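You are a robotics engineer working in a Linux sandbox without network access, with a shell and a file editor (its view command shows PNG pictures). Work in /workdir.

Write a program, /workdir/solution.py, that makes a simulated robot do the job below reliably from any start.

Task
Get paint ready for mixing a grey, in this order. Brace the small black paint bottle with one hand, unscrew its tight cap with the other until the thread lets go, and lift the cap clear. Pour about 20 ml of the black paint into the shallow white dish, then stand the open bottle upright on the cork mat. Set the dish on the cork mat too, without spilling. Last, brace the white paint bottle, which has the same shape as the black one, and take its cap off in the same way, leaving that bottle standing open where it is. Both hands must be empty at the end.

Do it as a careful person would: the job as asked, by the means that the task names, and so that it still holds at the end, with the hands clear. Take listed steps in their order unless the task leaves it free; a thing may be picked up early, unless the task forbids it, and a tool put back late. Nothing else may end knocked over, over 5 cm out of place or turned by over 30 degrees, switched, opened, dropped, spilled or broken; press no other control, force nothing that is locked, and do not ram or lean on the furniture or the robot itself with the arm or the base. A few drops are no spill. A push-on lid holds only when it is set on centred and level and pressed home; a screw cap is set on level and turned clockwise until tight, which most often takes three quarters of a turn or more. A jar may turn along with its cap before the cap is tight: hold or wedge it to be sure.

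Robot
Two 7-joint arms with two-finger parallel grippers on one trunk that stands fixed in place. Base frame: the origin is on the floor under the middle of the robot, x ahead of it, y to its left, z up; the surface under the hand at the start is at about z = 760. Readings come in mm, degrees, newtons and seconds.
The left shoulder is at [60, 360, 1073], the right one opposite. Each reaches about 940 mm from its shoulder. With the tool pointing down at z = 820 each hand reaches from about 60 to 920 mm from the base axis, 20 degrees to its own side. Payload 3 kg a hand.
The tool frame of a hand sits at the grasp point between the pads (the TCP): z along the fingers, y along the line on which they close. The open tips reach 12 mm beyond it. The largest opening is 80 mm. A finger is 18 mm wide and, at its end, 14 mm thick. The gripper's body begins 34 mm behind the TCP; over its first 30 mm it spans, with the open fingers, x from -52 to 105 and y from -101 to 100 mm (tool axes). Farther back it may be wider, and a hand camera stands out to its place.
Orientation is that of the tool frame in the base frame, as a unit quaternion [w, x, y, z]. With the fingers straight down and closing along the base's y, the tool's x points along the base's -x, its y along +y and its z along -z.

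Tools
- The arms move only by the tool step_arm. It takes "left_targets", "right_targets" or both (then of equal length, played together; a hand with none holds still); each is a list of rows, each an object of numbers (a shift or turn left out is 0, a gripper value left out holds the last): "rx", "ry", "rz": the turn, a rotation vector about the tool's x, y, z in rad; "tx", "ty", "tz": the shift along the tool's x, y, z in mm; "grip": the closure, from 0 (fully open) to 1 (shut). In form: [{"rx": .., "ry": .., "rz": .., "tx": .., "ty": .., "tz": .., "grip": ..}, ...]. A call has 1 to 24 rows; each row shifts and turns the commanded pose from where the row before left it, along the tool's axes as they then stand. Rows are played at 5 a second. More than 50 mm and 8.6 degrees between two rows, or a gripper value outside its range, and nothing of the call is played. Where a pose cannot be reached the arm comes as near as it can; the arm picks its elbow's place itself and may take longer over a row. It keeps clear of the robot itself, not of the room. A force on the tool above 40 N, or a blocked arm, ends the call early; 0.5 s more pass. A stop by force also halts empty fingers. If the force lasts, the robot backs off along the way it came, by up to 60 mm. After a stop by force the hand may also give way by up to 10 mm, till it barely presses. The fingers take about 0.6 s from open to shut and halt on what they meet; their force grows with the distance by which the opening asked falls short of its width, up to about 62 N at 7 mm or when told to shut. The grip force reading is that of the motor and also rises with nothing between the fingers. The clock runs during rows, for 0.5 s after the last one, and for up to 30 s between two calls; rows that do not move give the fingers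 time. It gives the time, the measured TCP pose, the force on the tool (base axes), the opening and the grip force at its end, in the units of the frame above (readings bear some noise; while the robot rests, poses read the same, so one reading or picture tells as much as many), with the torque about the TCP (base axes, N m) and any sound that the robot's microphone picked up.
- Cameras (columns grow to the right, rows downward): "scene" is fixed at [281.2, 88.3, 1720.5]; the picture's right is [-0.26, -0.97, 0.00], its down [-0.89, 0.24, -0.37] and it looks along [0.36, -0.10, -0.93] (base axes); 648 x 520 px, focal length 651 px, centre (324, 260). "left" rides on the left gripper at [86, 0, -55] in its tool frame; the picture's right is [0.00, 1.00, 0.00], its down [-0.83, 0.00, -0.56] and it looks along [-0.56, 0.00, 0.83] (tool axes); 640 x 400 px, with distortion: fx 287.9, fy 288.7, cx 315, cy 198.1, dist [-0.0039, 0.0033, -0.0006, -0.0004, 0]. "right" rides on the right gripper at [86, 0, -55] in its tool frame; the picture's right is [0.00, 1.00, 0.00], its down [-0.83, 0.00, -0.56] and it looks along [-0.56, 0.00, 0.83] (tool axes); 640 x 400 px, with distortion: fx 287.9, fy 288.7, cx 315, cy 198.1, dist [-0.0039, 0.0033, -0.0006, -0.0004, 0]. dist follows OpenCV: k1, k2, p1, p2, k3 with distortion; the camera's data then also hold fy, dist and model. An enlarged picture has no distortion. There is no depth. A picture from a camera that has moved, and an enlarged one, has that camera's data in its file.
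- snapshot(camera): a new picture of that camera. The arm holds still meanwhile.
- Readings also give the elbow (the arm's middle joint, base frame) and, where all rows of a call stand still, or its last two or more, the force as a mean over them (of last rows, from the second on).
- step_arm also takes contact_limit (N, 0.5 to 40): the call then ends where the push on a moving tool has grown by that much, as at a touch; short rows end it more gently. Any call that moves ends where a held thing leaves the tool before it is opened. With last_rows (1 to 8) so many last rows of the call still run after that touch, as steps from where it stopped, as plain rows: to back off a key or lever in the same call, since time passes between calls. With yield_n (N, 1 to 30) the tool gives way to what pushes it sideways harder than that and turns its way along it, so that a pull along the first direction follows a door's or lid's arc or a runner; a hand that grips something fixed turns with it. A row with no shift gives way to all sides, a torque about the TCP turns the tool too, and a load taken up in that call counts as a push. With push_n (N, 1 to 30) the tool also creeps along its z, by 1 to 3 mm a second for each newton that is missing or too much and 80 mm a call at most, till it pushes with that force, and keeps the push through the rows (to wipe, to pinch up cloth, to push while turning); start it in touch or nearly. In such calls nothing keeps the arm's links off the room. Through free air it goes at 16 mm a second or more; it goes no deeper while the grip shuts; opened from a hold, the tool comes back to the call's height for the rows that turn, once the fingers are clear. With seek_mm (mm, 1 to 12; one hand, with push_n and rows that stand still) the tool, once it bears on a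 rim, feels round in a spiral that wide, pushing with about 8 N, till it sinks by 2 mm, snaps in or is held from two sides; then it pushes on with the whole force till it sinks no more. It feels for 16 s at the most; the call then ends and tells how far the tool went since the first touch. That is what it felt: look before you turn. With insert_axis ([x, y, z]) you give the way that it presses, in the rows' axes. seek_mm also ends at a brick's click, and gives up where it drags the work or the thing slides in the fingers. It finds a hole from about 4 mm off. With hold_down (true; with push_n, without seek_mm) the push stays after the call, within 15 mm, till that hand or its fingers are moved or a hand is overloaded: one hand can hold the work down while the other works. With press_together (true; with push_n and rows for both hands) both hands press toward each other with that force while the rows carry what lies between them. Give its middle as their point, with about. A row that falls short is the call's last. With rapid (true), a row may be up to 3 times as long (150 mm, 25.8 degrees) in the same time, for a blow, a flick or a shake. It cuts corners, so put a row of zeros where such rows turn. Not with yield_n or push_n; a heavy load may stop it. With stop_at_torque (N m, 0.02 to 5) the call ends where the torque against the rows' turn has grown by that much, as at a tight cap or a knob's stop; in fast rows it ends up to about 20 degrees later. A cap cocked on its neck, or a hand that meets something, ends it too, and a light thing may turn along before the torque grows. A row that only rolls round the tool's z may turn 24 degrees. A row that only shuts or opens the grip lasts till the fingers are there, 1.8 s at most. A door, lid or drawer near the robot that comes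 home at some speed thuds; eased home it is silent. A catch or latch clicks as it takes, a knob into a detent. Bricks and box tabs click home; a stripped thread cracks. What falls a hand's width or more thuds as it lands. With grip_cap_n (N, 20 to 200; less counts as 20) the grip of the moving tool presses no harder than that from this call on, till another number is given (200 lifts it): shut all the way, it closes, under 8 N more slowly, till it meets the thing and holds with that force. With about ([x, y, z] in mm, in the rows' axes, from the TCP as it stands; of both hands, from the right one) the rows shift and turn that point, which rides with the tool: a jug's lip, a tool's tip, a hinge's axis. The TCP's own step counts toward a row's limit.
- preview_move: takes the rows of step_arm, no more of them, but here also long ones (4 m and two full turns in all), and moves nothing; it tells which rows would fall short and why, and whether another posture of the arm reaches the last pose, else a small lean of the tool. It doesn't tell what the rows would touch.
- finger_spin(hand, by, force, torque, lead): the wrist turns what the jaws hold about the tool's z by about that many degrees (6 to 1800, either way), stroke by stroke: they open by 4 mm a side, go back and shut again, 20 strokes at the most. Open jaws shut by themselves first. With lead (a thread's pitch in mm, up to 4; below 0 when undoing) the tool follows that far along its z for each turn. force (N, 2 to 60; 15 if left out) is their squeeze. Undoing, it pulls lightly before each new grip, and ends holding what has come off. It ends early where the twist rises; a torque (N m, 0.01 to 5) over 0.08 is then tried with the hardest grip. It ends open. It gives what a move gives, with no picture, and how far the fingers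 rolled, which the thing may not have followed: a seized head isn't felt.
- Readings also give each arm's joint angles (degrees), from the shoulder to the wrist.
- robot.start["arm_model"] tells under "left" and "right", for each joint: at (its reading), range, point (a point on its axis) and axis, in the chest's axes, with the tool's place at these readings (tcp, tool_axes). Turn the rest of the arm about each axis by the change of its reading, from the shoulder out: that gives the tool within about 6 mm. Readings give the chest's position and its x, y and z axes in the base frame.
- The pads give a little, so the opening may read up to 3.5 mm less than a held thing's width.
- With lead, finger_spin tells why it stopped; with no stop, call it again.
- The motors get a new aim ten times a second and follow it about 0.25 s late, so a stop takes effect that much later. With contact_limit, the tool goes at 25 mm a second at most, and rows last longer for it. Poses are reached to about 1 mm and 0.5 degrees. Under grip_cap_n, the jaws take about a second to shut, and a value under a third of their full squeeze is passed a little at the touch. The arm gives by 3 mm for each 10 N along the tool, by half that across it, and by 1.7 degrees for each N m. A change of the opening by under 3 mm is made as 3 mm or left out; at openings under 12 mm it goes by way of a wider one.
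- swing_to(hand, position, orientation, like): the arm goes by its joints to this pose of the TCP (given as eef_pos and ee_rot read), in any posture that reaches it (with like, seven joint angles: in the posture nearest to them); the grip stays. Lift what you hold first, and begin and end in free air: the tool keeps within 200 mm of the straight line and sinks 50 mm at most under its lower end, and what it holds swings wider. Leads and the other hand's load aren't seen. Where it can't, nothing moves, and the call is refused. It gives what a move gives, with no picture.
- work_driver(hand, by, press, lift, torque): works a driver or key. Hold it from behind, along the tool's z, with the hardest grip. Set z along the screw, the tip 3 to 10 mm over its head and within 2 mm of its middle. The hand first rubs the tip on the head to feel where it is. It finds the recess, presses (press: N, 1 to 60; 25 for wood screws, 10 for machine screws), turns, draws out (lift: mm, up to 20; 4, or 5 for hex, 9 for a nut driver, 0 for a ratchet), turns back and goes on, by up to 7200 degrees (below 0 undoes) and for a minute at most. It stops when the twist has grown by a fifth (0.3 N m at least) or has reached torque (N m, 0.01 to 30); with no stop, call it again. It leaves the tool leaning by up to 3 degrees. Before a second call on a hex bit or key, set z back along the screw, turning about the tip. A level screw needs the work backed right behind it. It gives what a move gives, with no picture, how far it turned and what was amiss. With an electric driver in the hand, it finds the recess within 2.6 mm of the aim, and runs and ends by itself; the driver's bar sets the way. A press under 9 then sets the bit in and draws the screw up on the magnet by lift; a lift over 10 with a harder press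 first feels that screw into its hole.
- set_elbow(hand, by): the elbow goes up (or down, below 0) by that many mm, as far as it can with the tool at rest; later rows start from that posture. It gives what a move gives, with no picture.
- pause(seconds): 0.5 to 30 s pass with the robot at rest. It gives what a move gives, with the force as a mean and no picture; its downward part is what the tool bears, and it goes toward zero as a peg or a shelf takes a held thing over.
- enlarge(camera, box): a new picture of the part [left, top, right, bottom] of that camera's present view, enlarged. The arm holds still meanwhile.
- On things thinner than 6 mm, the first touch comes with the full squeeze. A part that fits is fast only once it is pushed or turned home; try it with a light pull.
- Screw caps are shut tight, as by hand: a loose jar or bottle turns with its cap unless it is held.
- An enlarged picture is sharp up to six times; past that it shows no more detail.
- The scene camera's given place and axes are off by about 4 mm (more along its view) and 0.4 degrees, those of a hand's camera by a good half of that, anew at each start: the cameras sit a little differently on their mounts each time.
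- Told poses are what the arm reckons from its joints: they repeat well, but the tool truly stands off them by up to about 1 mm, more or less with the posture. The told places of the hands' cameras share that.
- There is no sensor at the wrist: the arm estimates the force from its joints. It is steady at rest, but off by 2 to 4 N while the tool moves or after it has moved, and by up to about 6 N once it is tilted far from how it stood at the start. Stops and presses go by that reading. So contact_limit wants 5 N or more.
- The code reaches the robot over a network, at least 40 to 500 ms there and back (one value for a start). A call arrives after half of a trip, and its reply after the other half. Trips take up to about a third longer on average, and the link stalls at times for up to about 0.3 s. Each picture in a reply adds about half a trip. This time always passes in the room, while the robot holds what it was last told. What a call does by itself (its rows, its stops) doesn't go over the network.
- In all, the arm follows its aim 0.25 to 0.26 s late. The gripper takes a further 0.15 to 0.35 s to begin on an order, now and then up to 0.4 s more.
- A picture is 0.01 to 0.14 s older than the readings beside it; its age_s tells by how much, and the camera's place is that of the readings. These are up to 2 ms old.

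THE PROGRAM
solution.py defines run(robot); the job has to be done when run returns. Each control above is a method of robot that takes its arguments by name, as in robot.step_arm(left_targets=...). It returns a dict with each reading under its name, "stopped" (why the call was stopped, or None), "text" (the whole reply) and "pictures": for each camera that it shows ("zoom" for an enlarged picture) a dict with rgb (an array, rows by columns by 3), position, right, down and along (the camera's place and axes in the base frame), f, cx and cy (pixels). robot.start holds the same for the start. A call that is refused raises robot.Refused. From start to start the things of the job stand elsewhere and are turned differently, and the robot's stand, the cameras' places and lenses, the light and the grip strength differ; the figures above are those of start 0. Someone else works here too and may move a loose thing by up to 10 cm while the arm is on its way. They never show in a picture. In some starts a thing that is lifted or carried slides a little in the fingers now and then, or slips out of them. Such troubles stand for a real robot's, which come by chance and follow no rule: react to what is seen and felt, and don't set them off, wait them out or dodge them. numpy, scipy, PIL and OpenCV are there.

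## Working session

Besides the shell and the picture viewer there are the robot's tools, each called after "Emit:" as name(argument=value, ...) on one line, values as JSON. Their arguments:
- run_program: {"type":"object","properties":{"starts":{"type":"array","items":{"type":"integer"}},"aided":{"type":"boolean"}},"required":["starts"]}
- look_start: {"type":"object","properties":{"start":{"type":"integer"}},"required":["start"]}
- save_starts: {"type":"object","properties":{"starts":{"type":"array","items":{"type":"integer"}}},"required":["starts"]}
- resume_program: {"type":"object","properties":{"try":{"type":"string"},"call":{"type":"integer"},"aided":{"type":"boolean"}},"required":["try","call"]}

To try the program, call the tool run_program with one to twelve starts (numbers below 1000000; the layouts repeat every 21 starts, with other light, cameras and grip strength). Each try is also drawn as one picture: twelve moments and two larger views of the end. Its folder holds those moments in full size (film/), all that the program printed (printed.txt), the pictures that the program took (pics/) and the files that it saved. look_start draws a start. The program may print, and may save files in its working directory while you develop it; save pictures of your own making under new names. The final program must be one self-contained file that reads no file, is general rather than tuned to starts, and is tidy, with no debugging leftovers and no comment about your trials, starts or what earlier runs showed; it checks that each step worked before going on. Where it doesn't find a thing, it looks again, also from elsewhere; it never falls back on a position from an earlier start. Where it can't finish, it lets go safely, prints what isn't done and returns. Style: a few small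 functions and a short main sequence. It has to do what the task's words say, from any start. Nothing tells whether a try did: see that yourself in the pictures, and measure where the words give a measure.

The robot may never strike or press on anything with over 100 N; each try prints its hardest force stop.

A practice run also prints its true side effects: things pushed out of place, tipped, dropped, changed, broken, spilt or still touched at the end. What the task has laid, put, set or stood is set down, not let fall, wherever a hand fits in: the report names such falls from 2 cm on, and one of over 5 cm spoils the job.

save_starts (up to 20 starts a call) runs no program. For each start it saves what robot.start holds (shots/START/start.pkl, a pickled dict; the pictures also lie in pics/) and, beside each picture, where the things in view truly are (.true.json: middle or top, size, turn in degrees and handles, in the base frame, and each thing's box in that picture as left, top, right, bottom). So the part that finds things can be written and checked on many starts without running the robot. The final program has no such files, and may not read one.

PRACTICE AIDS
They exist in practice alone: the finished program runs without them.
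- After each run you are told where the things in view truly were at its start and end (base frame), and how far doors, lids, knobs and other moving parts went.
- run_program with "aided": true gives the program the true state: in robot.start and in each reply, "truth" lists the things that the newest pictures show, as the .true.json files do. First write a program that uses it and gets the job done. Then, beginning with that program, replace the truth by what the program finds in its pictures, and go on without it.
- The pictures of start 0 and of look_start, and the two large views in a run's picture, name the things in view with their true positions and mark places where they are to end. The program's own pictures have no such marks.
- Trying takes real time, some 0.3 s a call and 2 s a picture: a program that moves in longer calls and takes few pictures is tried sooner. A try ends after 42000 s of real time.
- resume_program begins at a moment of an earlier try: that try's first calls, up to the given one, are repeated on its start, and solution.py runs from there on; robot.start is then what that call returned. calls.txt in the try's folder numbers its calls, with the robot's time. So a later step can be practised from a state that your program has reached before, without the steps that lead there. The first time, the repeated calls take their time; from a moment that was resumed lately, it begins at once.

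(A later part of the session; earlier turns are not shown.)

Emit:
run_program(starts=[0,1,2,3,4,5,6,7,8,9,10,11], aided=true)

```text
start 0: the program ran to its end; ended at 23 s after 14 calls; force stops 0; side effects: none; picture: runs/007_start0/film.png
truly, at the start (base frame, mm): black paint bottle middle [657.0, 270.0, 808.0], turned 141.0 degrees; paint dish middle [598.0, 156.0, 773.0], turned 6.0 degrees; cork piercing mat top [745.0, -35.0, 768.0], turned 90.0 degrees; white paint bottle middle [579.0, -191.0, 808.0], turned 122.0 degrees; lid middle [657.0, 270.0, 852.0], turned 141.0 degrees; lid middle [579.0, -191.0, 852.0], turned 122.0 degrees; black lacing cord middle [710.0, 296.0, 761.0]; mask cut-out middle [745.0, 395.0, 761.0], turned -180.0 degrees; awl middle [767.0, 258.0, 767.0], turned -93.0 degrees; punch lever middle [743.0, 130.0, 826.0], turned to -0.0 degrees (shut 0.0, open 24.0); lid middle [871.0, -136.0, 818.0], turned -120.0 degrees; cork piercing mat middle [745.0, -35.0, 764.0], turned 90.0 degrees; rinse jar middle [869.0, 435.0, 813.0], turned 90.0 degrees; blank tag middle [785.0, -350.0, 761.0], turned 90.0 degrees; medium jar middle [871.0, -136.0, 790.0], turned -120.0 degrees; lever punch middle [752.0, 130.0, 782.0], turned 90.0 degrees
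truly, at the end (base frame, mm): black paint bottle middle [657.0, 270.0, 808.0], turned 141.0 degrees; paint dish middle [598.0, 156.0, 773.0], turned 6.0 degrees; cork piercing mat top [745.0, -35.0, 768.0], turned 90.0 degrees; white paint bottle middle [579.0, -191.0, 808.0], turned 122.0 degrees; lid middle [657.0, 270.0, 852.0], turned 141.0 degrees; water spray trigger middle [750.0, -589.0, 940.0], turned to -0.0 degrees (shut 0.0, open 20.0); lid middle [579.0, -191.0, 852.0], turned 122.0 degrees; marker pen cap middle [492.0, 738.0, 877.0], turned 90.0 degrees; marker pen cap middle [477.0, 752.0, 877.0], turned 90.0 degrees; masking tape middle [640.0, -560.0, 773.0], turned 90.0 degrees; marker pen middle [492.0, 738.0, 827.0], turned 90.0 degrees; water spray middle [750.0, -620.0, 873.0], turned -90.0 degrees; marker pen middle [477.0, 752.0, 827.0], turned 90.0 degrees; sponge middle [750.0, -500.0, 776.0]; black lacing cord middle [710.0, 296.0, 761.0]; mask cut-out middle [745.0, 395.0, 761.0], turned -180.0 degrees
truly, parts that move: punch lever turns from 0 (shut) to 24 (open) degrees: -0 at the start, -0 to -0 on the way, -0 at the end; binder clip handle turns from 0 (shut) to 32 (open) degrees: -0 at the start, -0 to -0 on the way, -0 at the end; water spray trigger turns from 0 (shut) to 20 (open) degrees: -0 at the start, -0 to -0 on the way, -0 at the end
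left [ -2. -11. -17. 123.  19.  91. -26.] [-2.8, -11.0, -16.8, 123.3, 19.3, 90.8, -26.2] None 1.9
right [ 29.   7.   5. 106.   8.  81.  31.] [28.0, 6.6, 5.5, 106.4, 8.2, 80.5, 31.4] None 3.6
right [  7.  33.  -3.  69.   4. 106.   4.] [8.1, 32.8, -4.8, 69.2, 4.2, 106.3, 3.5] None 7.2
right [ -2. -11. -17. 123.  19.  91. -26.] [-2.1, -10.9, -17.4, 123.1, 19.3, 91.0, -25.8] None 10.6
left [ 29.   7.   5. 106.   8.  81.  31.] [22.0, 6.4, 11.6, 106.8, 7.7, 80.3, 31.4] None 14.5
left [ -1.  33.   8.  69.  -1. 106.   7.] [-1.0, 32.9, 8.3, 69.5, -1.2, 106.0, 7.2] None 17.5
left [ -2. -11. -17. 123.  19.  91. -26.] [-2.1, -10.9, -17.4, 123.2, 19.3, 90.9, -26.0] None 21.7

start 1: the program ran to its end; ended at 24 s after 14 calls; force stops 0; side effects: none; picture: runs/007_start1/film.png
truly, at the start (base frame, mm): black paint bottle middle [598.0, -86.0, 808.0], turned -137.0 degrees; paint dish middle [468.0, -205.0, 773.0], turned -63.0 degrees; cork piercing mat top [745.0, -85.0, 768.0], turned 90.0 degrees; white paint bottle middle [458.0, -42.0, 808.0], turned 64.0 degrees; lid middle [458.0, -42.0, 852.0], turned 64.0 degrees; lid middle [598.0, -86.0, 852.0], turned -137.0 degrees; punch lever middle [743.0, 80.0, 826.0], turned to -0.0 degrees (shut 0.0, open 24.0); water spray trigger middle [750.0, -639.0, 940.0], turned to -0.0 degrees (shut 0.0, open 20.0); lever punch middle [752.0, 80.0, 782.0], turned 90.0 degrees; black lacing cord middle [710.0, 245.0, 761.0]; cork piercing mat middle [745.0, -85.0, 764.0], turned 90.0 degrees; awl middle [768.0, 208.0, 767.0], turned -93.0 degrees; masking tape middle [640.0, -610.0, 773.0], turned 90.0 degrees; blank tag middle [785.0, -400.0, 761.0], turned 90.0 degrees
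truly, at the end (base frame, mm): black paint bottle middle [598.0, -86.0, 808.0], turned -137.0 degrees; paint dish middle [468.0, -205.0, 773.0], turned -63.0 degrees; cork piercing mat top [745.0, -85.0, 768.0], turned 90.0 degrees; white paint bottle middle [458.0, -42.0, 808.0], turned 64.0 degrees; marker pen cap middle [492.0, 688.0, 877.0], turned 90.0 degrees; marker pen cap middle [477.0, 702.0, 877.0], turned 90.0 degrees; water spray trigger middle [750.0, -639.0, 940.0], turned to -0.0 degrees (shut 0.0, open 20.0); marker pen middle [492.0, 688.0, 827.0], turned 90.0 degrees; marker pen middle [477.0, 702.0, 827.0], turned 90.0 degrees; masking tape middle [640.0, -610.0, 773.0], turned 90.0 degrees; pen pot middle [500.0, 710.0, 809.0], turned 90.0 degrees; ball of twine middle [630.0, 700.0, 795.0], turned 90.0 degrees
truly, parts that move: punch lever turns from 0 (shut) to 24 (open) degrees: -0 at the start, -0 to -0 on the way, -0 at the end; water spray trigger turns from 0 (shut) to 20 (open) degrees: -0 at the start, -0 to -0 on the way, -0 at the end; binder clip handle turns from 0 (shut) to 32 (open) degrees: -0 at the start, -0 to -0 on the way, -0 at the end
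left [ 16. -13. -34. 123.  16.  90. -23.] [12.8, -12.6, -31.2, 123.6, 16.8, 89.8, -23.5] None 2.4
right [ 29.   7.   5. 106.   8.  81.  31.] [27.0, 6.5, 6.2, 106.6, 8.2, 80.4, 31.2] None 5.0
right [  7.  33.  -3.  69.   4. 106.   4.] [7.6, 32.7, -4.0, 69.4, 4.1, 106.3, 3.9] None 8.4
right [ -2. -11. -17. 123.  19.  91. -26.] [-3.1, -10.7, -16.5, 123.0, 19.5, 91.2, -26.3] None 11.5
left [ 29.   7.   5. 106.   8.  81.  31.] [34.5, 6.6, -1.5, 106.4, 8.8, 80.8, 30.6] None 15.1
left [  7.  33.  -3.  69.   4. 106.   4.] [8.0, 32.5, -4.6, 69.8, 4.3, 106.0, 3.6] None 18.5
left [ -2. -11. -17. 123.  19.  91. -26.] [-2.1, -10.8, -17.4, 123.0, 19.3, 91.1, -25.9] None 22.4

start 2: the program ran to its end; ended at 18 s after 14 calls; force stops 0; side effects: none; picture: runs/007_start2/film.png
truly, at the start (base frame, mm): black paint bottle middle [590.0, 173.0, 808.0], turned 128.0 degrees; paint dish middle [399.0, -150.0, 773.0], turned 87.0 degrees; cork piercing mat top [695.0, -135.0, 768.0], turned 90.0 degrees; white paint bottle middle [578.0, -272.0, 808.0], turned 59.0 degrees; lid middle [578.0, -272.0, 852.0], turned 59.0 degrees; lid middle [590.0, 173.0, 852.0], turned 128.0 degrees; punch lever middle [693.0, 30.0, 826.0], turned to -0.0 degrees (shut 0.0, open 24.0); black lacing cord middle [660.0, 195.0, 761.0]; awl middle [718.0, 158.0, 767.0], turned -93.0 degrees; lid middle [821.0, -237.0, 818.0], turned -120.0 degrees; mask cut-out middle [695.0, 295.0, 761.0], turned -180.0 degrees; lever punch middle [702.0, 30.0, 782.0], turned 90.0 degrees; punch pin middle [743.0, 30.0, 787.0], slid to -0.0 (shut 0.0, open 6.0); cork piercing mat middle [695.0, -135.0, 764.0], turned 90.0 degrees; blank tag middle [735.0, -450.0, 761.0], turned 90.0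 degrees; medium jar middle [821.0, -237.0, 790.0], turned -120.0 degrees
truly, at the end (base frame, mm): black paint bottle middle [590.0, 173.0, 808.0], turned 128.0 degrees; paint dish middle [399.0, -150.0, 773.0], turned 87.0 degrees; cork piercing mat top [695.0, -135.0, 768.0], turned 90.0 degrees; white paint bottle middle [578.0, -272.0, 808.0], turned 59.0 degrees; marker pen cap middle [442.0, 638.0, 877.0], turned 90.0 degrees; marker pen cap middle [427.0, 652.0, 877.0], turned 90.0 degrees; lid middle [578.0, -272.0, 852.0], turned 59.0 degrees; marker pen middle [442.0, 638.0, 827.0], turned 90.0 degrees; marker pen middle [427.0, 652.0, 827.0], turned 90.0 degrees; water spray trigger middle [700.0, -689.0, 940.0], turned to -0.0 degrees (shut 0.0, open 20.0); pen pot middle [450.0, 660.0, 809.0], turned 90.0 degrees; lid middle [590.0, 173.0, 852.0], turned 128.0 degrees; ball of twine middle [580.0, 650.0, 795.0], turned 90.0 degrees; masking tape middle [590.0, -660.0, 773.0], turned 90.0 degrees; sponge middle [700.0, -600.0, 776.0]; mask cut-out middle [695.0, 295.0, 761.0], turned -180.0 degrees
truly, parts that move: punch lever turns from 0 (shut) to 24 (open) degrees: -0 at the start, -0 to -0 on the way, -0 at the end; punch pin slides from 0 (shut) to 6 (open) mm: -0 at the start, -0 to -0 on the way, -0 at the end; binder clip handle turns from 0 (shut) to 32 (open) degrees: -0 at the start, -0 to -0 on the way, -0 at the end; water spray trigger turns from 0 (shut) to 20 (open) degrees: -0 at the start, -0 to -0 on the way, -0 at the end
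left [ -2. -11. -17. 123.  19.  91. -26.] [-2.7, -10.8, -17.0, 123.1, 19.3, 91.0, -26.2] None 1.9
right [ 29.   7.   5. 106.   8.  81.  31.] [27.4, 6.4, 6.0, 106.7, 8.2, 80.3, 31.1] None 4.2
right [  7.  33.  -3.  69.   4. 106.   4.] [7.8, 32.8, -4.3, 69.4, 4.1, 106.2, 3.6] None 7.0
right [ -2. -11. -17. 123.  19.  91. -26.] [-2.3, -10.9, -17.2, 123.2, 19.3, 91.0, -25.9] None 9.4
left [ 29.   7.   5. 106.   8.  81.  31.] [22.0, 6.4, 11.5, 106.8, 7.7, 80.2, 31.4] None 12.7
left [ -1.  33.   8.  69.  -1. 106.   7.] [-0.4, 33.1, 7.4, 69.1, -0.7, 106.3, 6.6] None 14.7
left [ -2. -11. -17. 123.  19.  91. -26.] [-2.5, -10.8, -17.2, 123.1, 19.3, 91.0, -26.1] None 17.2

start 3: the program ran to its end; ended at 18 s after 14 calls; force stops 0; side effects: none; picture: runs/007_start3/film.png
truly, at the start (base frame, mm): black paint bottle middle [396.0, 264.0, 808.0], turned 161.0 degrees; paint dish middle [403.0, 179.0, 773.0], turned -179.0 degrees; cork piercing mat top [695.0, -85.0, 768.0], turned 90.0 degrees; white paint bottle middle [602.0, -242.0, 808.0], turned 104.0 degrees; lid middle [396.0, 264.0, 852.0], turned 161.0 degrees; lid middle [602.0, -242.0, 852.0], turned 104.0 degrees; lid middle [821.0, -187.0, 818.0], turned -120.0 degrees; cork piercing mat middle [695.0, -85.0, 764.0], turned 90.0 degrees; medium jar middle [821.0, -187.0, 790.0], turned -120.0 degrees; black lacing cord middle [660.0, 245.0, 761.0]; blank tag middle [735.0, -400.0, 761.0], turned 90.0 degrees; mask cut-out middle [695.0, 345.0, 761.0], turned -180.0 degrees; shallow paint pot middle [857.0, -219.0, 768.0], turned 90.0 degrees; awl middle [718.0, 208.0, 767.0], turned -93.0 degrees; brick stencil middle [863.0, -158.0, 760.0], its own corners [[916.0, -211.0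, 760.0], [937.0, -160.0, 760.0], [810.0, -106.0, 760.0], [789.0, -157.0, 760.0]], 100% lying open; punch lever middle [693.0, 80.0, 826.0], turned to -0.0 degrees (shut 0.0, open 24.0)
truly, at the end (base frame, mm): black paint bottle middle [396.0, 264.0, 808.0], turned 161.0 degrees; paint dish middle [403.0, 179.0, 773.0], turned -179.0 degrees; cork piercing mat top [695.0, -85.0, 768.0], turned 90.0 degrees; white paint bottle middle [602.0, -242.0, 808.0], turned 104.0 degrees; lid middle [396.0, 264.0, 852.0], turned 161.0 degrees; marker pen cap middle [442.0, 688.0, 877.0], turned 90.0 degrees; lid middle [602.0, -242.0, 852.0], turned 104.0 degrees; water spray trigger middle [700.0, -639.0, 940.0], turned to -0.0 degrees (shut 0.0, open 20.0); marker pen cap middle [427.0, 702.0, 877.0], turned 90.0 degrees; marker pen middle [442.0, 688.0, 827.0], turned 90.0 degrees; masking tape middle [590.0, -610.0, 773.0], turned 90.0 degrees; marker pen middle [427.0, 702.0, 827.0], turned 90.0 degrees; pen pot middle [450.0, 710.0, 809.0], turned 90.0 degrees; sponge middle [700.0, -550.0, 776.0]; mask cut-out middle [695.0, 345.0, 761.0], turned -180.0 degrees; ball of twine middle [580.0, 700.0, 795.0], turned 90.0 degrees
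truly, parts that move: punch lever turns from 0 (shut) to 24 (open) degrees: -0 at the start, -0 to -0 on the way, -0 at the end; binder clip handle turns from 0 (shut) to 32 (open) degrees: -0 at the start, -0 to -0 on the way, -0 at the end; punch pin slides from 0 (shut) to 6 (open) mm: -0 at the start, -0 to -0 on the way, -0 at the end; water spray trigger turns from 0 (shut) to 20 (open) degrees: -0 at the start, -0 to -0 on the way, -0 at the end
left [ -2. -11. -17. 123.  19.  91. -26.] [-2.1, -10.9, -17.5, 123.1, 19.4, 91.1, -26.1] None 1.6
right [ 29.   7.   5. 106.   8.  81.  31.] [26.6, 6.5, 6.9, 106.6, 7.9, 80.3, 31.1] None 3.2
right [  7.  33.  -3.  69.   4. 106.   4.] [7.2, 32.6, -3.6, 69.6, 4.0, 105.9, 3.8] None 5.3
right [ -2. -11. -17. 123.  19.  91. -26.] [-2.8, -10.9, -16.9, 123.2, 19.5, 91.1, -26.1] None 7.9
left [ 29.   7.   5. 106.   8.  81.  31.] [22.5, 6.7, 11.1, 106.4, 7.6, 80.6, 31.6] None 11.1
left [  7.  33.  -3.  69.   4. 106.   4.] [8.1, 32.7, -4.8, 69.6, 4.3, 106.0, 3.7] None 14.0
left [ -2. -11. -17. 123.  19.  91. -26.] [-2.1, -11.0, -17.4, 123.3, 19.0, 90.9, -25.9] None 17.3

start 4: the program ran to its end; ended at 16 s after 14 calls; force stops 0; side effects: none; picture: runs/007_start4/film.png
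truly, at the start (base frame, mm): black paint bottle middle [399.0, 246.0, 808.0], turned 83.0 degrees; paint dish middle [467.0, 103.0, 773.0], turned -83.0 degrees; cork piercing mat top [695.0, -35.0, 768.0], turned 90.0 degrees; white paint bottle middle [399.0, -30.0, 808.0], turned 117.0 degrees; lid middle [399.0, -30.0, 852.0], turned 117.0 degrees; lid middle [399.0, 246.0, 852.0], turned 83.0 degrees; black lacing cord middle [660.0, 295.0, 761.0]; mask cut-out middle [695.0, 395.0, 761.0], turned -180.0 degrees; punch lever middle [693.0, 130.0, 826.0], turned to -0.0 degrees (shut 0.0, open 24.0); awl middle [718.0, 258.0, 767.0], turned -93.0 degrees; cork piercing mat middle [695.0, -35.0, 764.0], turned 90.0 degrees
truly, at the end (base frame, mm): black paint bottle middle [399.0, 246.0, 808.0], turned 83.0 degrees; paint dish middle [467.0, 103.0, 773.0], turned -83.0 degrees; cork piercing mat top [695.0, -35.0, 768.0], turned 90.0 degrees; white paint bottle middle [399.0, -30.0, 808.0], turned 117.0 degrees; water spray trigger middle [700.0, -589.0, 940.0], turned to -0.0 degrees (shut 0.0, open 20.0); lid middle [399.0, 246.0, 852.0], turned 83.0 degrees; masking tape middle [590.0, -560.0, 773.0], turned 90.0 degrees; marker pen cap middle [442.0, 738.0, 877.0], turned 90.0 degrees; marker pen cap middle [427.0, 752.0, 877.0], turned 90.0 degrees; water spray middle [700.0, -620.0, 873.0], turned -90.0 degrees; sponge middle [700.0, -500.0, 776.0]; mask cut-out middle [695.0, 395.0, 761.0], turned -180.0 degrees; black lacing cord middle [660.0, 295.0, 761.0]; marker pen middle [442.0, 738.0, 827.0], turned 90.0 degrees; marker pen middle [427.0, 752.0, 827.0], turned 90.0 degrees; binder clip handle middle [758.0, -437.0, 775.0], turned to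 -0.0 degrees (shut 0.0, open 32.0)
truly, parts that move: punch lever turns from 0 (shut) to 24 (open) degrees: -0 at the start, -0 to -0 on the way, -0 at the end; binder clip handle turns from 0 (shut) to 32 (open) degrees: -0 at the start, -0 to -0 on the way, -0 at the end; water spray trigger turns from 0 (shut) to 20 (open) degrees: -0 at the start, -0 to -0 on the way, -0 at the end
left [ -2. -11. -17. 123.  19.  91. -26.] [-0.4, -10.9, -19.1, 123.1, 18.9, 90.9, -25.7] None 1.6
right [ 29.   7.   5. 106.   8.  81.  31.] [28.6, 6.7, 4.7, 106.2, 8.3, 80.9, 31.0] None 3.2
right [  7.  33.  -3.  69.   4. 106.   4.] [6.5, 32.7, -2.3, 69.3, 3.4, 106.2, 4.5] None 5.9
right [ -2. -11. -17. 123.  19.  91. -26.] [-5.6, -10.7, -14.2, 123.2, 19.8, 91.2, -26.4] None 9.1
left [ 29.   7.   5. 106.   8.  81.  31.] [24.1, 6.7, 9.5, 106.3, 8.0, 80.8, 31.4] None 11.4
left [  7.  33.  -3.  69.   4. 106.   4.] [5.6, 32.3, -1.2, 70.1, 2.9, 105.6, 4.5] None 13.6
left [ -2. -11. -17. 123.  19.  91. -26.] [-2.2, -10.8, -17.4, 123.1, 19.2, 91.1, -26.0] None 16.0

start 5: the program ran to its end; ended at 19 s after 14 calls; force stops 0; side effects: none; picture: runs/007_start5/film.png
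truly, at the start (base frame, mm): black paint bottle middle [571.0, -43.0, 808.0], turned 119.0 degrees; paint dish middle [535.0, 270.0, 773.0], turned -52.0 degrees; cork piercing mat top [745.0, -35.0, 768.0], turned 90.0 degrees; white paint bottle middle [571.0, -210.0, 808.0], turned 167.0 degrees; lid middle [571.0, -210.0, 852.0], turned 167.0 degrees; lid middle [571.0, -43.0, 852.0], turned 119.0 degrees; punch lever middle [743.0, 130.0, 826.0], turned to -0.0 degrees (shut 0.0, open 24.0); black lacing cord middle [710.0, 296.0, 761.0]; awl middle [767.0, 258.0, 767.0], turned -93.0 degrees; lever punch middle [752.0, 130.0, 782.0], turned 90.0 degrees; punch pin middle [793.0, 130.0, 787.0], slid to -0.0 (shut 0.0, open 6.0); blank tag middle [785.0, -350.0, 761.0], turned 90.0 degrees; mask cut-out middle [745.0, 395.0, 761.0], turned -180.0 degrees; water spray trigger middle [750.0, -589.0, 940.0], turned to -0.0 degrees (shut 0.0, open 20.0); masking tape middle [640.0, -560.0, 773.0], turned 90.0 degrees; sponge middle [750.0, -500.0, 776.0]
truly, at the end (base frame, mm): black paint bottle middle [571.0, -43.0, 808.0], turned 119.0 degrees; paint dish middle [535.0, 270.0, 773.0], turned -52.0 degrees; cork piercing mat top [745.0, -35.0, 768.0], turned 90.0 degrees; white paint bottle middle [571.0, -210.0, 808.0], turned 167.0 degrees; lid middle [571.0, -210.0, 852.0], turned 167.0 degrees; water spray trigger middle [750.0, -589.0, 940.0], turned to -0.0 degrees (shut 0.0, open 20.0); marker pen cap middle [492.0, 738.0, 877.0], turned 90.0 degrees; marker pen cap middle [477.0, 752.0, 877.0], turned 90.0 degrees; masking tape middle [640.0, -560.0, 773.0], turned 90.0 degrees; marker pen middle [492.0, 738.0, 827.0], turned 90.0 degrees;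 water spray middle [750.0, -620.0, 873.0], turned -90.0 degrees; marker pen middle [477.0, 752.0, 827.0], turned 90.0 degrees; sponge middle [750.0, -500.0, 776.0]; black lacing cord middle [710.0, 296.0, 761.0]
truly, parts that move: punch lever turns from 0 (shut) to 24 (open) degrees: -0 at the start, -0 to -0 on the way, -0 at the end; punch pin slides from 0 (shut) to 6 (open) mm: -0 at the start, -0 to -0 on the way, -0 at the end; water spray trigger turns from 0 (shut) to 20 (open) degrees: -0 at the start, -0 to -0 on the way, -0 at the end; binder clip handle turns from 0 (shut) to 32 (open) degrees: -0 at the start, -0 to -0 on the way, -0 at the end
left [ -2. -11. -17. 123.  19.  91. -26.] [-3.7, -10.9, -15.9, 123.3, 19.4, 91.0, -26.2] None 1.8
right [ 29.   7.   5. 106.   8.  81.  31.] [27.0, 6.6, 6.5, 106.5, 8.0, 80.5, 31.3] None 3.7
right [  7.  33.  -3.  69.   4. 106.   4.] [7.5, 32.5, -3.9, 69.8, 4.0, 105.9, 4.0] None 6.7
right [ -2. -11. -17. 123.  19.  91. -26.] [-1.9, -11.0, -17.7, 123.2, 19.2, 91.0, -25.9] None 9.5
left [ 29.   7.   5. 106.   8.  81.  31.] [21.1, 6.6, 12.5, 106.7, 7.6, 80.4, 31.4] None 12.7
left [ -1.  33.   8.  69.  -1. 106.   7.] [-0.2, 32.7, 7.2, 69.6, -0.6, 106.0, 6.7] None 15.7
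left [ -2. -11. -17. 123.  19.  91. -26.] [-2.8, -10.7, -16.8, 123.0, 19.4, 91.2, -26.3] None 18.4

start 6: the program ran to its end; ended at 18 s after 14 calls; force stops 0; side effects: none; picture: runs/007_start6/film.png
truly, at the start (base frame, mm): black paint bottle middle [699.0, 405.0, 808.0], turned -90.0 degrees; paint dish middle [511.0, -106.0, 773.0], turned -17.0 degrees; cork piercing mat top [795.0, -35.0, 768.0], turned 90.0 degrees; white paint bottle middle [620.0, -176.0, 808.0], turned -133.0 degrees; lid middle [620.0, -176.0, 852.0], turned -133.0 degrees; lid middle [699.0, 405.0, 852.0], turned -90.0 degrees; punch lever middle [793.0, 130.0, 826.0], turned to -0.0 degrees (shut 0.0, open 24.0); black lacing cord middle [760.0, 296.0, 761.0]; awl middle [817.0, 258.0, 767.0], turned -93.0 degrees; water spray trigger middle [800.0, -589.0, 940.0], turned to -0.0 degrees (shut 0.0, open 20.0); blank tag middle [835.0, -350.0, 761.0], turned 90.0 degrees; lever punch middle [802.0, 130.0, 782.0], turned 90.0 degrees; lid middle [921.0, -136.0, 818.0], turned -120.0 degrees; mask cut-out middle [795.0, 395.0, 761.0], turned -180.0 degrees; cork piercing mat middle [795.0, -35.0, 764.0], turned 90.0 degrees; medium jar middle [921.0, -136.0, 790.0], turned -120.0 degrees
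truly, at the end (base frame, mm): black paint bottle middle [699.0, 405.0, 808.0], turned -90.0 degrees; paint dish middle [511.0, -106.0, 773.0], turned -17.0 degrees; cork piercing mat top [795.0, -35.0, 768.0], turned 90.0 degrees; white paint bottle middle [620.0, -176.0, 808.0], turned -133.0 degrees; lid middle [699.0, 405.0, 852.0], turned -90.0 degrees; marker pen cap middle [542.0, 738.0, 877.0], turned 90.0 degrees; lid middle [620.0, -176.0, 852.0], turned -133.0 degrees; marker pen cap middle [527.0, 752.0, 877.0], turned 90.0 degrees; water spray trigger middle [800.0, -589.0, 940.0], turned to -0.0 degrees (shut 0.0, open 20.0); masking tape middle [690.0, -560.0, 773.0], turned 90.0 degrees; marker pen middle [542.0, 738.0, 827.0], turned 90.0 degrees; marker pen middle [527.0, 752.0, 827.0], turned 90.0 degrees
truly, parts that move: punch lever turns from 0 (shut) to 24 (open) degrees: -0 at the start, -0 to -0 on the way, -0 at the end; water spray trigger turns from 0 (shut) to 20 (open) degrees: -0 at the start, -0 to -0 on the way, -0 at the end; binder clip handle turns from 0 (shut) to 32 (open) degrees: -0 at the start, -0 to -0 on the way, -0 at the end
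left [ -2. -11. -17. 123.  19.  91. -26.] [-2.5, -10.7, -17.2, 123.1, 19.5, 91.1, -26.4] None 1.7
right [ 29.   7.   5. 106.   8.  81.  31.] [26.6, 6.5, 6.7, 106.5, 8.1, 80.5, 31.2] None 3.8
right [  7.  33.  -3.  69.   4. 106.   4.] [7.4, 32.6, -3.6, 69.6, 3.8, 106.1, 3.7] None 6.5
right [ -2. -11. -17. 123.  19.  91. -26.] [-2.8, -11.0, -16.6, 123.2, 19.3, 91.0, -25.9] None 8.9
left [ 29.   7.   5. 106.   8.  81.  31.] [22.2, 6.5, 11.4, 106.6, 7.6, 80.4, 31.4] None 11.9
left [ -1.  33.   8.  69.  -1. 106.   7.] [-0.5, 32.9, 7.8, 69.4, -1.0, 106.1, 6.8] None 14.6
left [ -2. -11. -17. 123.  19.  91. -26.] [-2.8, -11.0, -16.7, 123.2, 19.2, 90.9, -25.9] None 17.8

start 7: the program ran to its end; ended at 18 s after 14 calls; force stops 0; side effects: none; picture: runs/007_start7/film.png
truly, at the start (base frame, mm): black paint bottle middle [429.0, 310.0, 808.0], turned -144.0 degrees; paint dish middle [467.0, -35.0, 773.0], turned 139.0 degrees; cork piercing mat top [745.0, -85.0, 768.0], turned 90.0 degrees; white paint bottle middle [456.0, -262.0, 808.0], turned -71.0 degrees; lid middle [456.0, -262.0, 852.0], turned -71.0 degrees; lid middle [429.0, 310.0, 852.0], turned -144.0 degrees; punch lever middle [743.0, 80.0, 826.0], turned to -0.0 degrees (shut 0.0, open 24.0); black lacing cord middle [710.0, 245.0, 761.0]; awl middle [768.0, 208.0, 767.0], turned -93.0 degrees; mask cut-out middle [745.0, 345.0, 761.0], turned -180.0 degrees; lever punch middle [752.0, 80.0, 782.0], turned 90.0 degrees; cork piercing mat middle [745.0, -85.0, 764.0], turned 90.0 degrees
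truly, at the end (base frame, mm): black paint bottle middle [429.0, 310.0, 808.0], turned -144.0 degrees; paint dish middle [467.0, -35.0, 773.0], turned 139.0 degrees; cork piercing mat top [745.0, -85.0, 768.0], turned 90.0 degrees; white paint bottle middle [456.0, -262.0, 808.0], turned -71.0 degrees; lid middle [429.0, 310.0, 852.0], turned -144.0 degrees; lid middle [456.0, -262.0, 852.0], turned -71.0 degrees; marker pen cap middle [492.0, 688.0, 877.0], turned 90.0 degrees; marker pen cap middle [477.0, 702.0, 877.0], turned 90.0 degrees; water spray trigger middle [750.0, -639.0, 940.0], turned to -0.0 degrees (shut 0.0, open 20.0); marker pen middle [492.0, 688.0, 827.0], turned 90.0 degrees; marker pen middle [477.0, 702.0, 827.0], turned 90.0 degrees; pen pot middle [500.0, 710.0, 809.0], turned 90.0 degrees; masking tape middle [640.0, -610.0, 773.0], turned 90.0 degrees; ball of twine middle [630.0, 700.0, 795.0], turned 90.0 degrees
truly, parts that move: punch lever turns from 0 (shut) to 24 (open) degrees: -0 at the start, -0 to -0 on the way, -0 at the end; water spray trigger turns from 0 (shut) to 20 (open) degrees: -0 at the start, -0 to -0 on the way, -0 at the end; binder clip handle turns from 0 (shut) to 32 (open) degrees: -0 at the start, -0 to -0 on the way, -0 at the end
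left [ -2. -11. -17. 123.  19.  91. -26.] [-2.7, -11.0, -16.8, 123.2, 19.2, 90.9, -25.9] None 1.8
right [ 29.   7.   5. 106.   8.  81.  31.] [21.4, 6.5, 12.1, 106.7, 7.6, 80.4, 31.6] None 4.1
right [ -1.  33.   8.  69.  -1. 106.   7.] [0.5, 32.8, 6.3, 69.5, -0.4, 106.0, 6.7] None 6.9
right [ -2. -11. -17. 123.  19.  91. -26.] [-2.2, -10.8, -17.3, 123.0, 19.3, 91.2, -26.0] None 10.1
left [ 29.   7.   5. 106.   8.  81.  31.] [22.1, 6.6, 11.6, 106.5, 7.4, 80.5, 31.8] None 12.4
left [ -1.  33.   8.  69.  -1. 106.   7.] [0.0, 32.9, 7.1, 69.3, -0.7, 106.2, 6.8] None 15.2
left [ -2. -11. -17. 123.  19.  91. -26.] [-2.4, -11.0, -17.1, 123.3, 19.4, 90.9, -26.2] None 17.6

start 8: the program ran to its end; ended at 21 s after 14 calls; force stops 0; side effects: none; picture: runs/007_start8/film.png
truly, at the start (base frame, mm): black paint bottle middle [620.0, 168.0, 808.0], turned 107.0 degrees; paint dish middle [554.0, 23.0, 773.0], turned 140.0 degrees; cork piercing mat top [795.0, -35.0, 768.0], turned 90.0 degrees; white paint bottle middle [699.0, -297.0, 808.0], turned 89.0 degrees; lid middle [620.0, 168.0, 852.0], turned 107.0 degrees; lid middle [699.0, -297.0, 852.0], turned 89.0 degrees; punch lever middle [793.0, 130.0, 826.0], turned to -0.0 degrees (shut 0.0, open 24.0); black lacing cord middle [760.0, 295.0, 761.0]; lever punch middle [802.0, 130.0, 782.0], turned 90.0 degrees; awl middle [818.0, 258.0, 767.0], turned -93.0 degrees; mask cut-out middle [795.0, 395.0, 761.0], turned -180.0 degrees; cork piercing mat middle [795.0, -35.0, 764.0], turned 90.0 degrees
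truly, at the end (base frame, mm): black paint bottle middle [620.0, 168.0, 808.0], turned 107.0 degrees; paint dish middle [554.0, 23.0, 773.0], turned 140.0 degrees; cork piercing mat top [795.0, -35.0, 768.0], turned 90.0 degrees; white paint bottle middle [699.0, -297.0, 808.0], turned 89.0 degrees; lid middle [699.0, -297.0, 852.0], turned 89.0 degrees; marker pen cap middle [542.0, 738.0, 877.0], turned 90.0 degrees; marker pen cap middle [527.0, 752.0, 877.0], turned 90.0 degrees; lid middle [620.0, 168.0, 852.0], turned 107.0 degrees; water spray trigger middle [800.0, -589.0, 940.0], turned to -0.0 degrees (shut 0.0, open 20.0); masking tape middle [690.0, -560.0, 773.0], turned 90.0 degrees; marker pen middle [542.0, 738.0, 827.0], turned 90.0 degrees; marker pen middle [527.0, 752.0, 827.0], turned 90.0 degrees
truly, parts that move: punch lever turns from 0 (shut) to 24 (open) degrees: -0 at the start, -0 to -0 on the way, -0 at the end; binder clip handle turns from 0 (shut) to 32 (open) degrees: -0 at the start, -0 to -0 on the way, -0 at the end; water spray trigger turns from 0 (shut) to 20 (open) degrees: -0 at the start, -0 to -0 on the way, -0 at the end
left [ -2. -11. -17. 123.  19.  91. -26.] [-0.5, -11.0, -19.0, 123.1, 18.9, 91.0, -25.7] None 2.0
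right [ 29.   7.   5. 106.   8.  81.  31.] [28.5, 6.5, 4.8, 106.5, 8.4, 80.6, 31.1] None 3.9
right [  7.  33.  -3.  69.   4. 106.   4.] [8.5, 32.5, -5.4, 69.7, 4.7, 106.0, 3.4] None 6.7
right [ -2. -11. -17. 123.  19.  91. -26.] [-6.3, -10.7, -13.6, 123.1, 19.7, 91.3, -26.7] None 9.8
left [ 29.   7.   5. 106.   8.  81.  31.] [24.0, 7.0, 9.7, 106.1, 7.6, 80.9, 31.6] None 12.8
left [  7.  33.  -3.  69.   4. 106.   4.] [5.6, 32.8, -1.0, 69.1, 2.8, 106.3, 4.5] None 16.4
left [ -2. -11. -17. 123.  19.  91. -26.] [-5.6, -10.8, -14.2, 123.2, 19.7, 91.1, -26.7] None 20.2

start 9: the program ran to its end; ended at 24 s after 14 calls; force stops 0; side effects: none; picture: runs/007_start9/film.png
truly, at the start (base frame, mm): black paint bottle middle [504.0, 248.0, 808.0], turned -84.0 degrees; paint dish middle [506.0, -113.0, 773.0], turned 21.0 degrees; cork piercing mat top [795.0, -135.0, 768.0], turned 90.0 degrees; white paint bottle middle [720.0, -289.0, 808.0], turned 39.0 degrees; lid middle [504.0, 248.0, 852.0], turned -84.0 degrees; lid middle [720.0, -289.0, 852.0], turned 39.0 degrees; cork piercing mat middle [795.0, -135.0, 764.0], turned 90.0 degrees; lid middle [921.0, -237.0, 818.0], turned -120.0 degrees; black lacing cord middle [760.0, 195.0, 761.0]; punch lever middle [793.0, 30.0, 826.0], turned to -0.0 degrees (shut 0.0, open 24.0); medium jar middle [921.0, -237.0, 790.0], turned -120.0 degrees; mask cut-out middle [795.0, 295.0, 761.0], turned -180.0 degrees; blank tag middle [835.0, -450.0, 761.0], turned 90.0 degrees; awl middle [818.0, 158.0, 767.0], turned -93.0 degrees; shallow paint pot middle [957.0, -269.0, 768.0], turned 90.0 degrees; lever punch middle [802.0, 30.0, 782.0], turned 90.0 degrees
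truly, at the end (base frame, mm): black paint bottle middle [504.0, 248.0, 808.0], turned -84.0 degrees; paint dish middle [506.0, -113.0, 773.0], turned 21.0 degrees; cork piercing mat top [795.0, -135.0, 768.0], turned 90.0 degrees; white paint bottle middle [720.0, -289.0, 808.0], turned 39.0 degrees; marker pen cap middle [542.0, 638.0, 877.0], turned 90.0 degrees; lid middle [504.0, 248.0, 852.0], turned -84.0 degrees; marker pen cap middle [527.0, 652.0, 877.0], turned 90.0 degrees; marker pen middle [542.0, 638.0, 827.0], turned 90.0 degrees; marker pen middle [527.0, 652.0, 827.0], turned 90.0 degrees; lid middle [720.0, -289.0, 852.0], turned 39.0 degrees; pen pot middle [550.0, 660.0, 809.0], turned 90.0 degrees; ball of twine middle [680.0, 650.0, 795.0], turned 90.0 degrees
truly, parts that move: punch lever turns from 0 (shut) to 24 (open) degrees: -0 at the start, -0 to -0 on the way, -0 at the end; binder clip handle turns from 0 (shut) to 32 (open) degrees: -0 at the start, -0 to -0 on the way, -0 at the end
left [ -2. -11. -17. 123.  19.  91. -26.] [-2.6, -10.8, -17.1, 123.1, 19.4, 91.1, -26.0] None 2.0
right [ 29.   7.   5. 106.   8.  81.  31.] [28.3, 6.6, 5.2, 106.5, 8.1, 80.5, 31.2] None 3.8
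right [  7.  33.  -3.  69.   4. 106.   4.] [8.3, 33.0, -5.1, 69.0, 4.5, 106.6, 3.4] None 7.7
right [ -2. -11. -17. 123.  19.  91. -26.] [-2.0, -10.8, -17.5, 123.0, 19.2, 91.0, -26.0] None 12.2
left [ 29.   7.   5. 106.   8.  81.  31.] [22.2, 6.7, 11.5, 106.5, 7.7, 80.4, 31.7] None 15.6
left [ -1.  33.   8.  69.  -1. 106.   7.] [-0.5, 32.9, 7.6, 69.4, -0.7, 106.1, 6.8] None 18.7
left [ -2. -11. -17. 123.  19.  91. -26.] [-6.5, -10.6, -13.4, 123.1, 19.8, 91.4, -26.7] None 22.2

start 10: the program ran to its end; ended at 18 s after 14 calls; force stops 0; side effects: none; picture: runs/007_start10/film.png
truly, at the start (base frame, mm): black paint bottle middle [600.0, -24.0, 808.0], turned -178.0 degrees; paint dish middle [454.0, 27.0, 773.0], turned 49.0 degrees; cork piercing mat top [695.0, -35.0, 768.0], turned 90.0 degrees; white paint bottle middle [577.0, -242.0, 808.0], turned 120.0 degrees; punch lever middle [693.0, 130.0, 826.0], turned to -0.0 degrees (shut 0.0, open 24.0); lid middle [577.0, -242.0, 852.0], turned 120.0 degrees; awl middle [718.0, 258.0, 767.0], turned -93.0 degrees; black lacing cord middle [660.0, 295.0, 761.0]; lever punch middle [702.0, 130.0, 782.0], turned 90.0 degrees; lid middle [600.0, -24.0, 852.0], turned -178.0 degrees; mask cut-out middle [695.0, 395.0, 761.0], turned -180.0 degrees; long eyelash yarn middle [843.0, 279.0, 761.0]; cord offcut middle [865.0, 256.0, 761.0]; plastic card middle [836.0, 351.0, 767.0], turned 90.0 degrees; paint palette middle [850.0, 326.0, 765.0], turned 90.0 degrees; water spray trigger middle [700.0, -589.0, 940.0], turned to -0.0 degrees (shut 0.0, open 20.0)
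truly, at the end (base frame, mm): black paint bottle middle [600.0, -24.0, 808.0], turned -178.0 degrees; paint dish middle [454.0, 27.0, 773.0], turned 49.0 degrees; cork piercing mat top [695.0, -35.0, 768.0], turned 90.0 degrees; white paint bottle middle [577.0, -242.0, 808.0], turned 120.0 degrees; water spray trigger middle [700.0, -589.0, 940.0], turned to -0.0 degrees (shut 0.0, open 20.0); lid middle [577.0, -242.0, 852.0], turned 120.0 degrees; masking tape middle [590.0, -560.0, 773.0], turned 90.0 degrees; marker pen cap middle [442.0, 738.0, 877.0], turned 90.0 degrees; marker pen cap middle [427.0, 752.0, 877.0], turned 90.0 degrees; water spray middle [700.0, -620.0, 873.0], turned -90.0 degrees; sponge middle [700.0, -500.0, 776.0]; mask cut-out middle [695.0, 395.0, 761.0], turned -180.0 degrees; black lacing cord middle [660.0, 295.0, 761.0]; marker pen middle [442.0, 738.0, 827.0], turned 90.0 degrees; marker pen middle [427.0, 752.0, 827.0], turned 90.0 degrees; binder clip handle middle [758.0, -437.0, 775.0], turned to -0.0 degrees (shut 0.0, open 32.0)
truly, parts that move: punch lever turns from 0 (shut) to 24 (open) degrees: -0 at the start, -0 to -0 on the way, -0 at the end; water spray trigger turns from 0 (shut) to 20 (open) degrees: -0 at the start, -0 to -0 on the way, -0 at the end; binder clip handle turns from 0 (shut) to 32 (open) degrees: -0 at the start, -0 to -0 on the way, -0 at the end
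left [ -2. -11. -17. 123.  19.  91. -26.] [-3.0, -10.9, -16.6, 123.2, 19.3, 90.9, -26.3] None 1.8
right [ 29.   7.   5. 106.   8.  81.  31.] [28.4, 6.3, 4.9, 106.9, 8.4, 80.2, 30.7] None 4.1
right [  7.  33.  -3.  69.   4. 106.   4.] [8.5, 32.7, -5.3, 69.5, 4.5, 106.1, 3.2] None 6.9
right [ -2. -11. -17. 123.  19.  91. -26.] [-6.2, -10.5, -13.5, 122.9, 19.7, 91.4, -26.7] None 10.2
left [ 29.   7.   5. 106.   8.  81.  31.] [21.9, 6.7, 11.8, 106.4, 7.4, 80.6, 31.8] None 12.6
left [ -1.  33.   8.  69.  -1. 106.   7.] [-0.1, 32.7, 7.3, 69.5, -0.8, 106.1, 6.9] None 15.4
left [ -2. -11. -17. 123.  19.  91. -26.] [-2.7, -11.0, -16.8, 123.2, 19.2, 91.0, -25.9] None 17.9

start 11: the program ran to its end; ended at 19 s after 14 calls; force stops 0; side effects: none; picture: runs/007_start11/film.png
truly, at the start (base frame, mm): black paint bottle middle [546.0, 103.0, 808.0], turned 103.0 degrees; paint dish middle [400.0, 146.0, 773.0], turned 87.0 degrees; cork piercing mat top [695.0, -35.0, 768.0], turned 90.0 degrees; white paint bottle middle [383.0, -62.0, 808.0], turned 80.0 degrees; lid middle [546.0, 103.0, 852.0], turned 103.0 degrees; punch lever middle [693.0, 130.0, 826.0], turned to -0.0 degrees (shut 0.0, open 24.0); lid middle [383.0, -62.0, 852.0], turned 80.0 degrees; black lacing cord middle [660.0, 296.0, 761.0]; awl middle [717.0, 258.0, 767.0], turned -93.0 degrees; lever punch middle [702.0, 130.0, 782.0], turned 90.0 degrees; lid middle [821.0, -136.0, 818.0], turned -120.0 degrees; mask cut-out middle [695.0, 395.0, 761.0], turned -180.0 degrees; cork piercing mat middle [695.0, -35.0, 764.0], turned 90.0 degrees; medium jar middle [821.0, -136.0, 790.0], turned -120.0 degrees; blank tag middle [735.0, -350.0, 761.0], turned 90.0 degrees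; shallow paint pot middle [857.0, -169.0, 768.0], turned 90.0 degrees
truly, at the end (base frame, mm): black paint bottle middle [546.0, 103.0, 808.0], turned 103.0 degrees; paint dish middle [400.0, 146.0, 773.0], turned 87.0 degrees; cork piercing mat top [695.0, -35.0, 768.0], turned 90.0 degrees; white paint bottle middle [383.0, -62.0, 808.0], turned 80.0 degrees; water spray trigger middle [700.0, -589.0, 940.0], turned to -0.0 degrees (shut 0.0, open 20.0); masking tape middle [590.0, -560.0, 773.0], turned 90.0 degrees; marker pen cap middle [442.0, 738.0, 877.0], turned 90.0 degrees; marker pen cap middle [427.0, 752.0, 877.0], turned 90.0 degrees; water spray middle [700.0, -620.0, 873.0], turned -90.0 degrees; sponge middle [700.0, -500.0, 776.0]; mask cut-out middle [695.0, 395.0, 761.0], turned -180.0 degrees; black lacing cord middle [660.0, 296.0, 761.0]; marker pen middle [442.0, 738.0, 827.0], turned 90.0 degrees; lid middle [546.0, 103.0, 852.0], turned 103.0 degrees; marker pen middle [427.0, 752.0, 827.0], turned 90.0 degrees; binder clip handle middle [758.0, -436.0, 775.0], turned to -0.0 degrees (shut 0.0, open 32.0)
truly, parts that move: punch lever turns from 0 (shut) to 24 (open) degrees: -0 at the start, -0 to -0 on the way, -0 at the end; binder clip handle turns from 0 (shut) to 32 (open) degrees: -0 at the start, -0 to -0 on the way, -0 at the end; water spray trigger turns from 0 (shut) to 20 (open) degrees: -0 at the start, -0 to -0 on the way, -0 at the end
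left [ -2. -11. -17. 123.  19.  91. -26.] [-2.9, -10.8, -16.7, 123.1, 19.4, 91.0, -26.2] None 1.8
right [ 29.   7.   5. 106.   8.  81.  31.] [22.5, 6.6, 11.1, 106.7, 7.7, 80.2, 31.7] None 3.1
right [  7.  33.  -3.  69.   4. 106.   4.] [7.6, 32.8, -4.1, 69.2, 4.1, 106.3, 3.5] None 5.5
right [ -2. -11. -17. 123.  19.  91. -26.] [-2.6, -10.8, -17.0, 123.1, 19.4, 91.0, -26.1] None 8.4
left [ 29.   7.   5. 106.   8.  81.  31.] [21.9, 6.8, 11.8, 106.4, 7.5, 80.7, 31.9] None 11.9
left [ -1.  33.   8.  69.  -1. 106.   7.] [-0.7, 32.7, 7.7, 69.7, -0.8, 105.8, 6.7] None 14.3
left [ -2. -11. -17. 123.  19.  91. -26.] [-3.1, -10.8, -16.4, 123.1, 19.2, 91.1, -26.1] None 18.0
```

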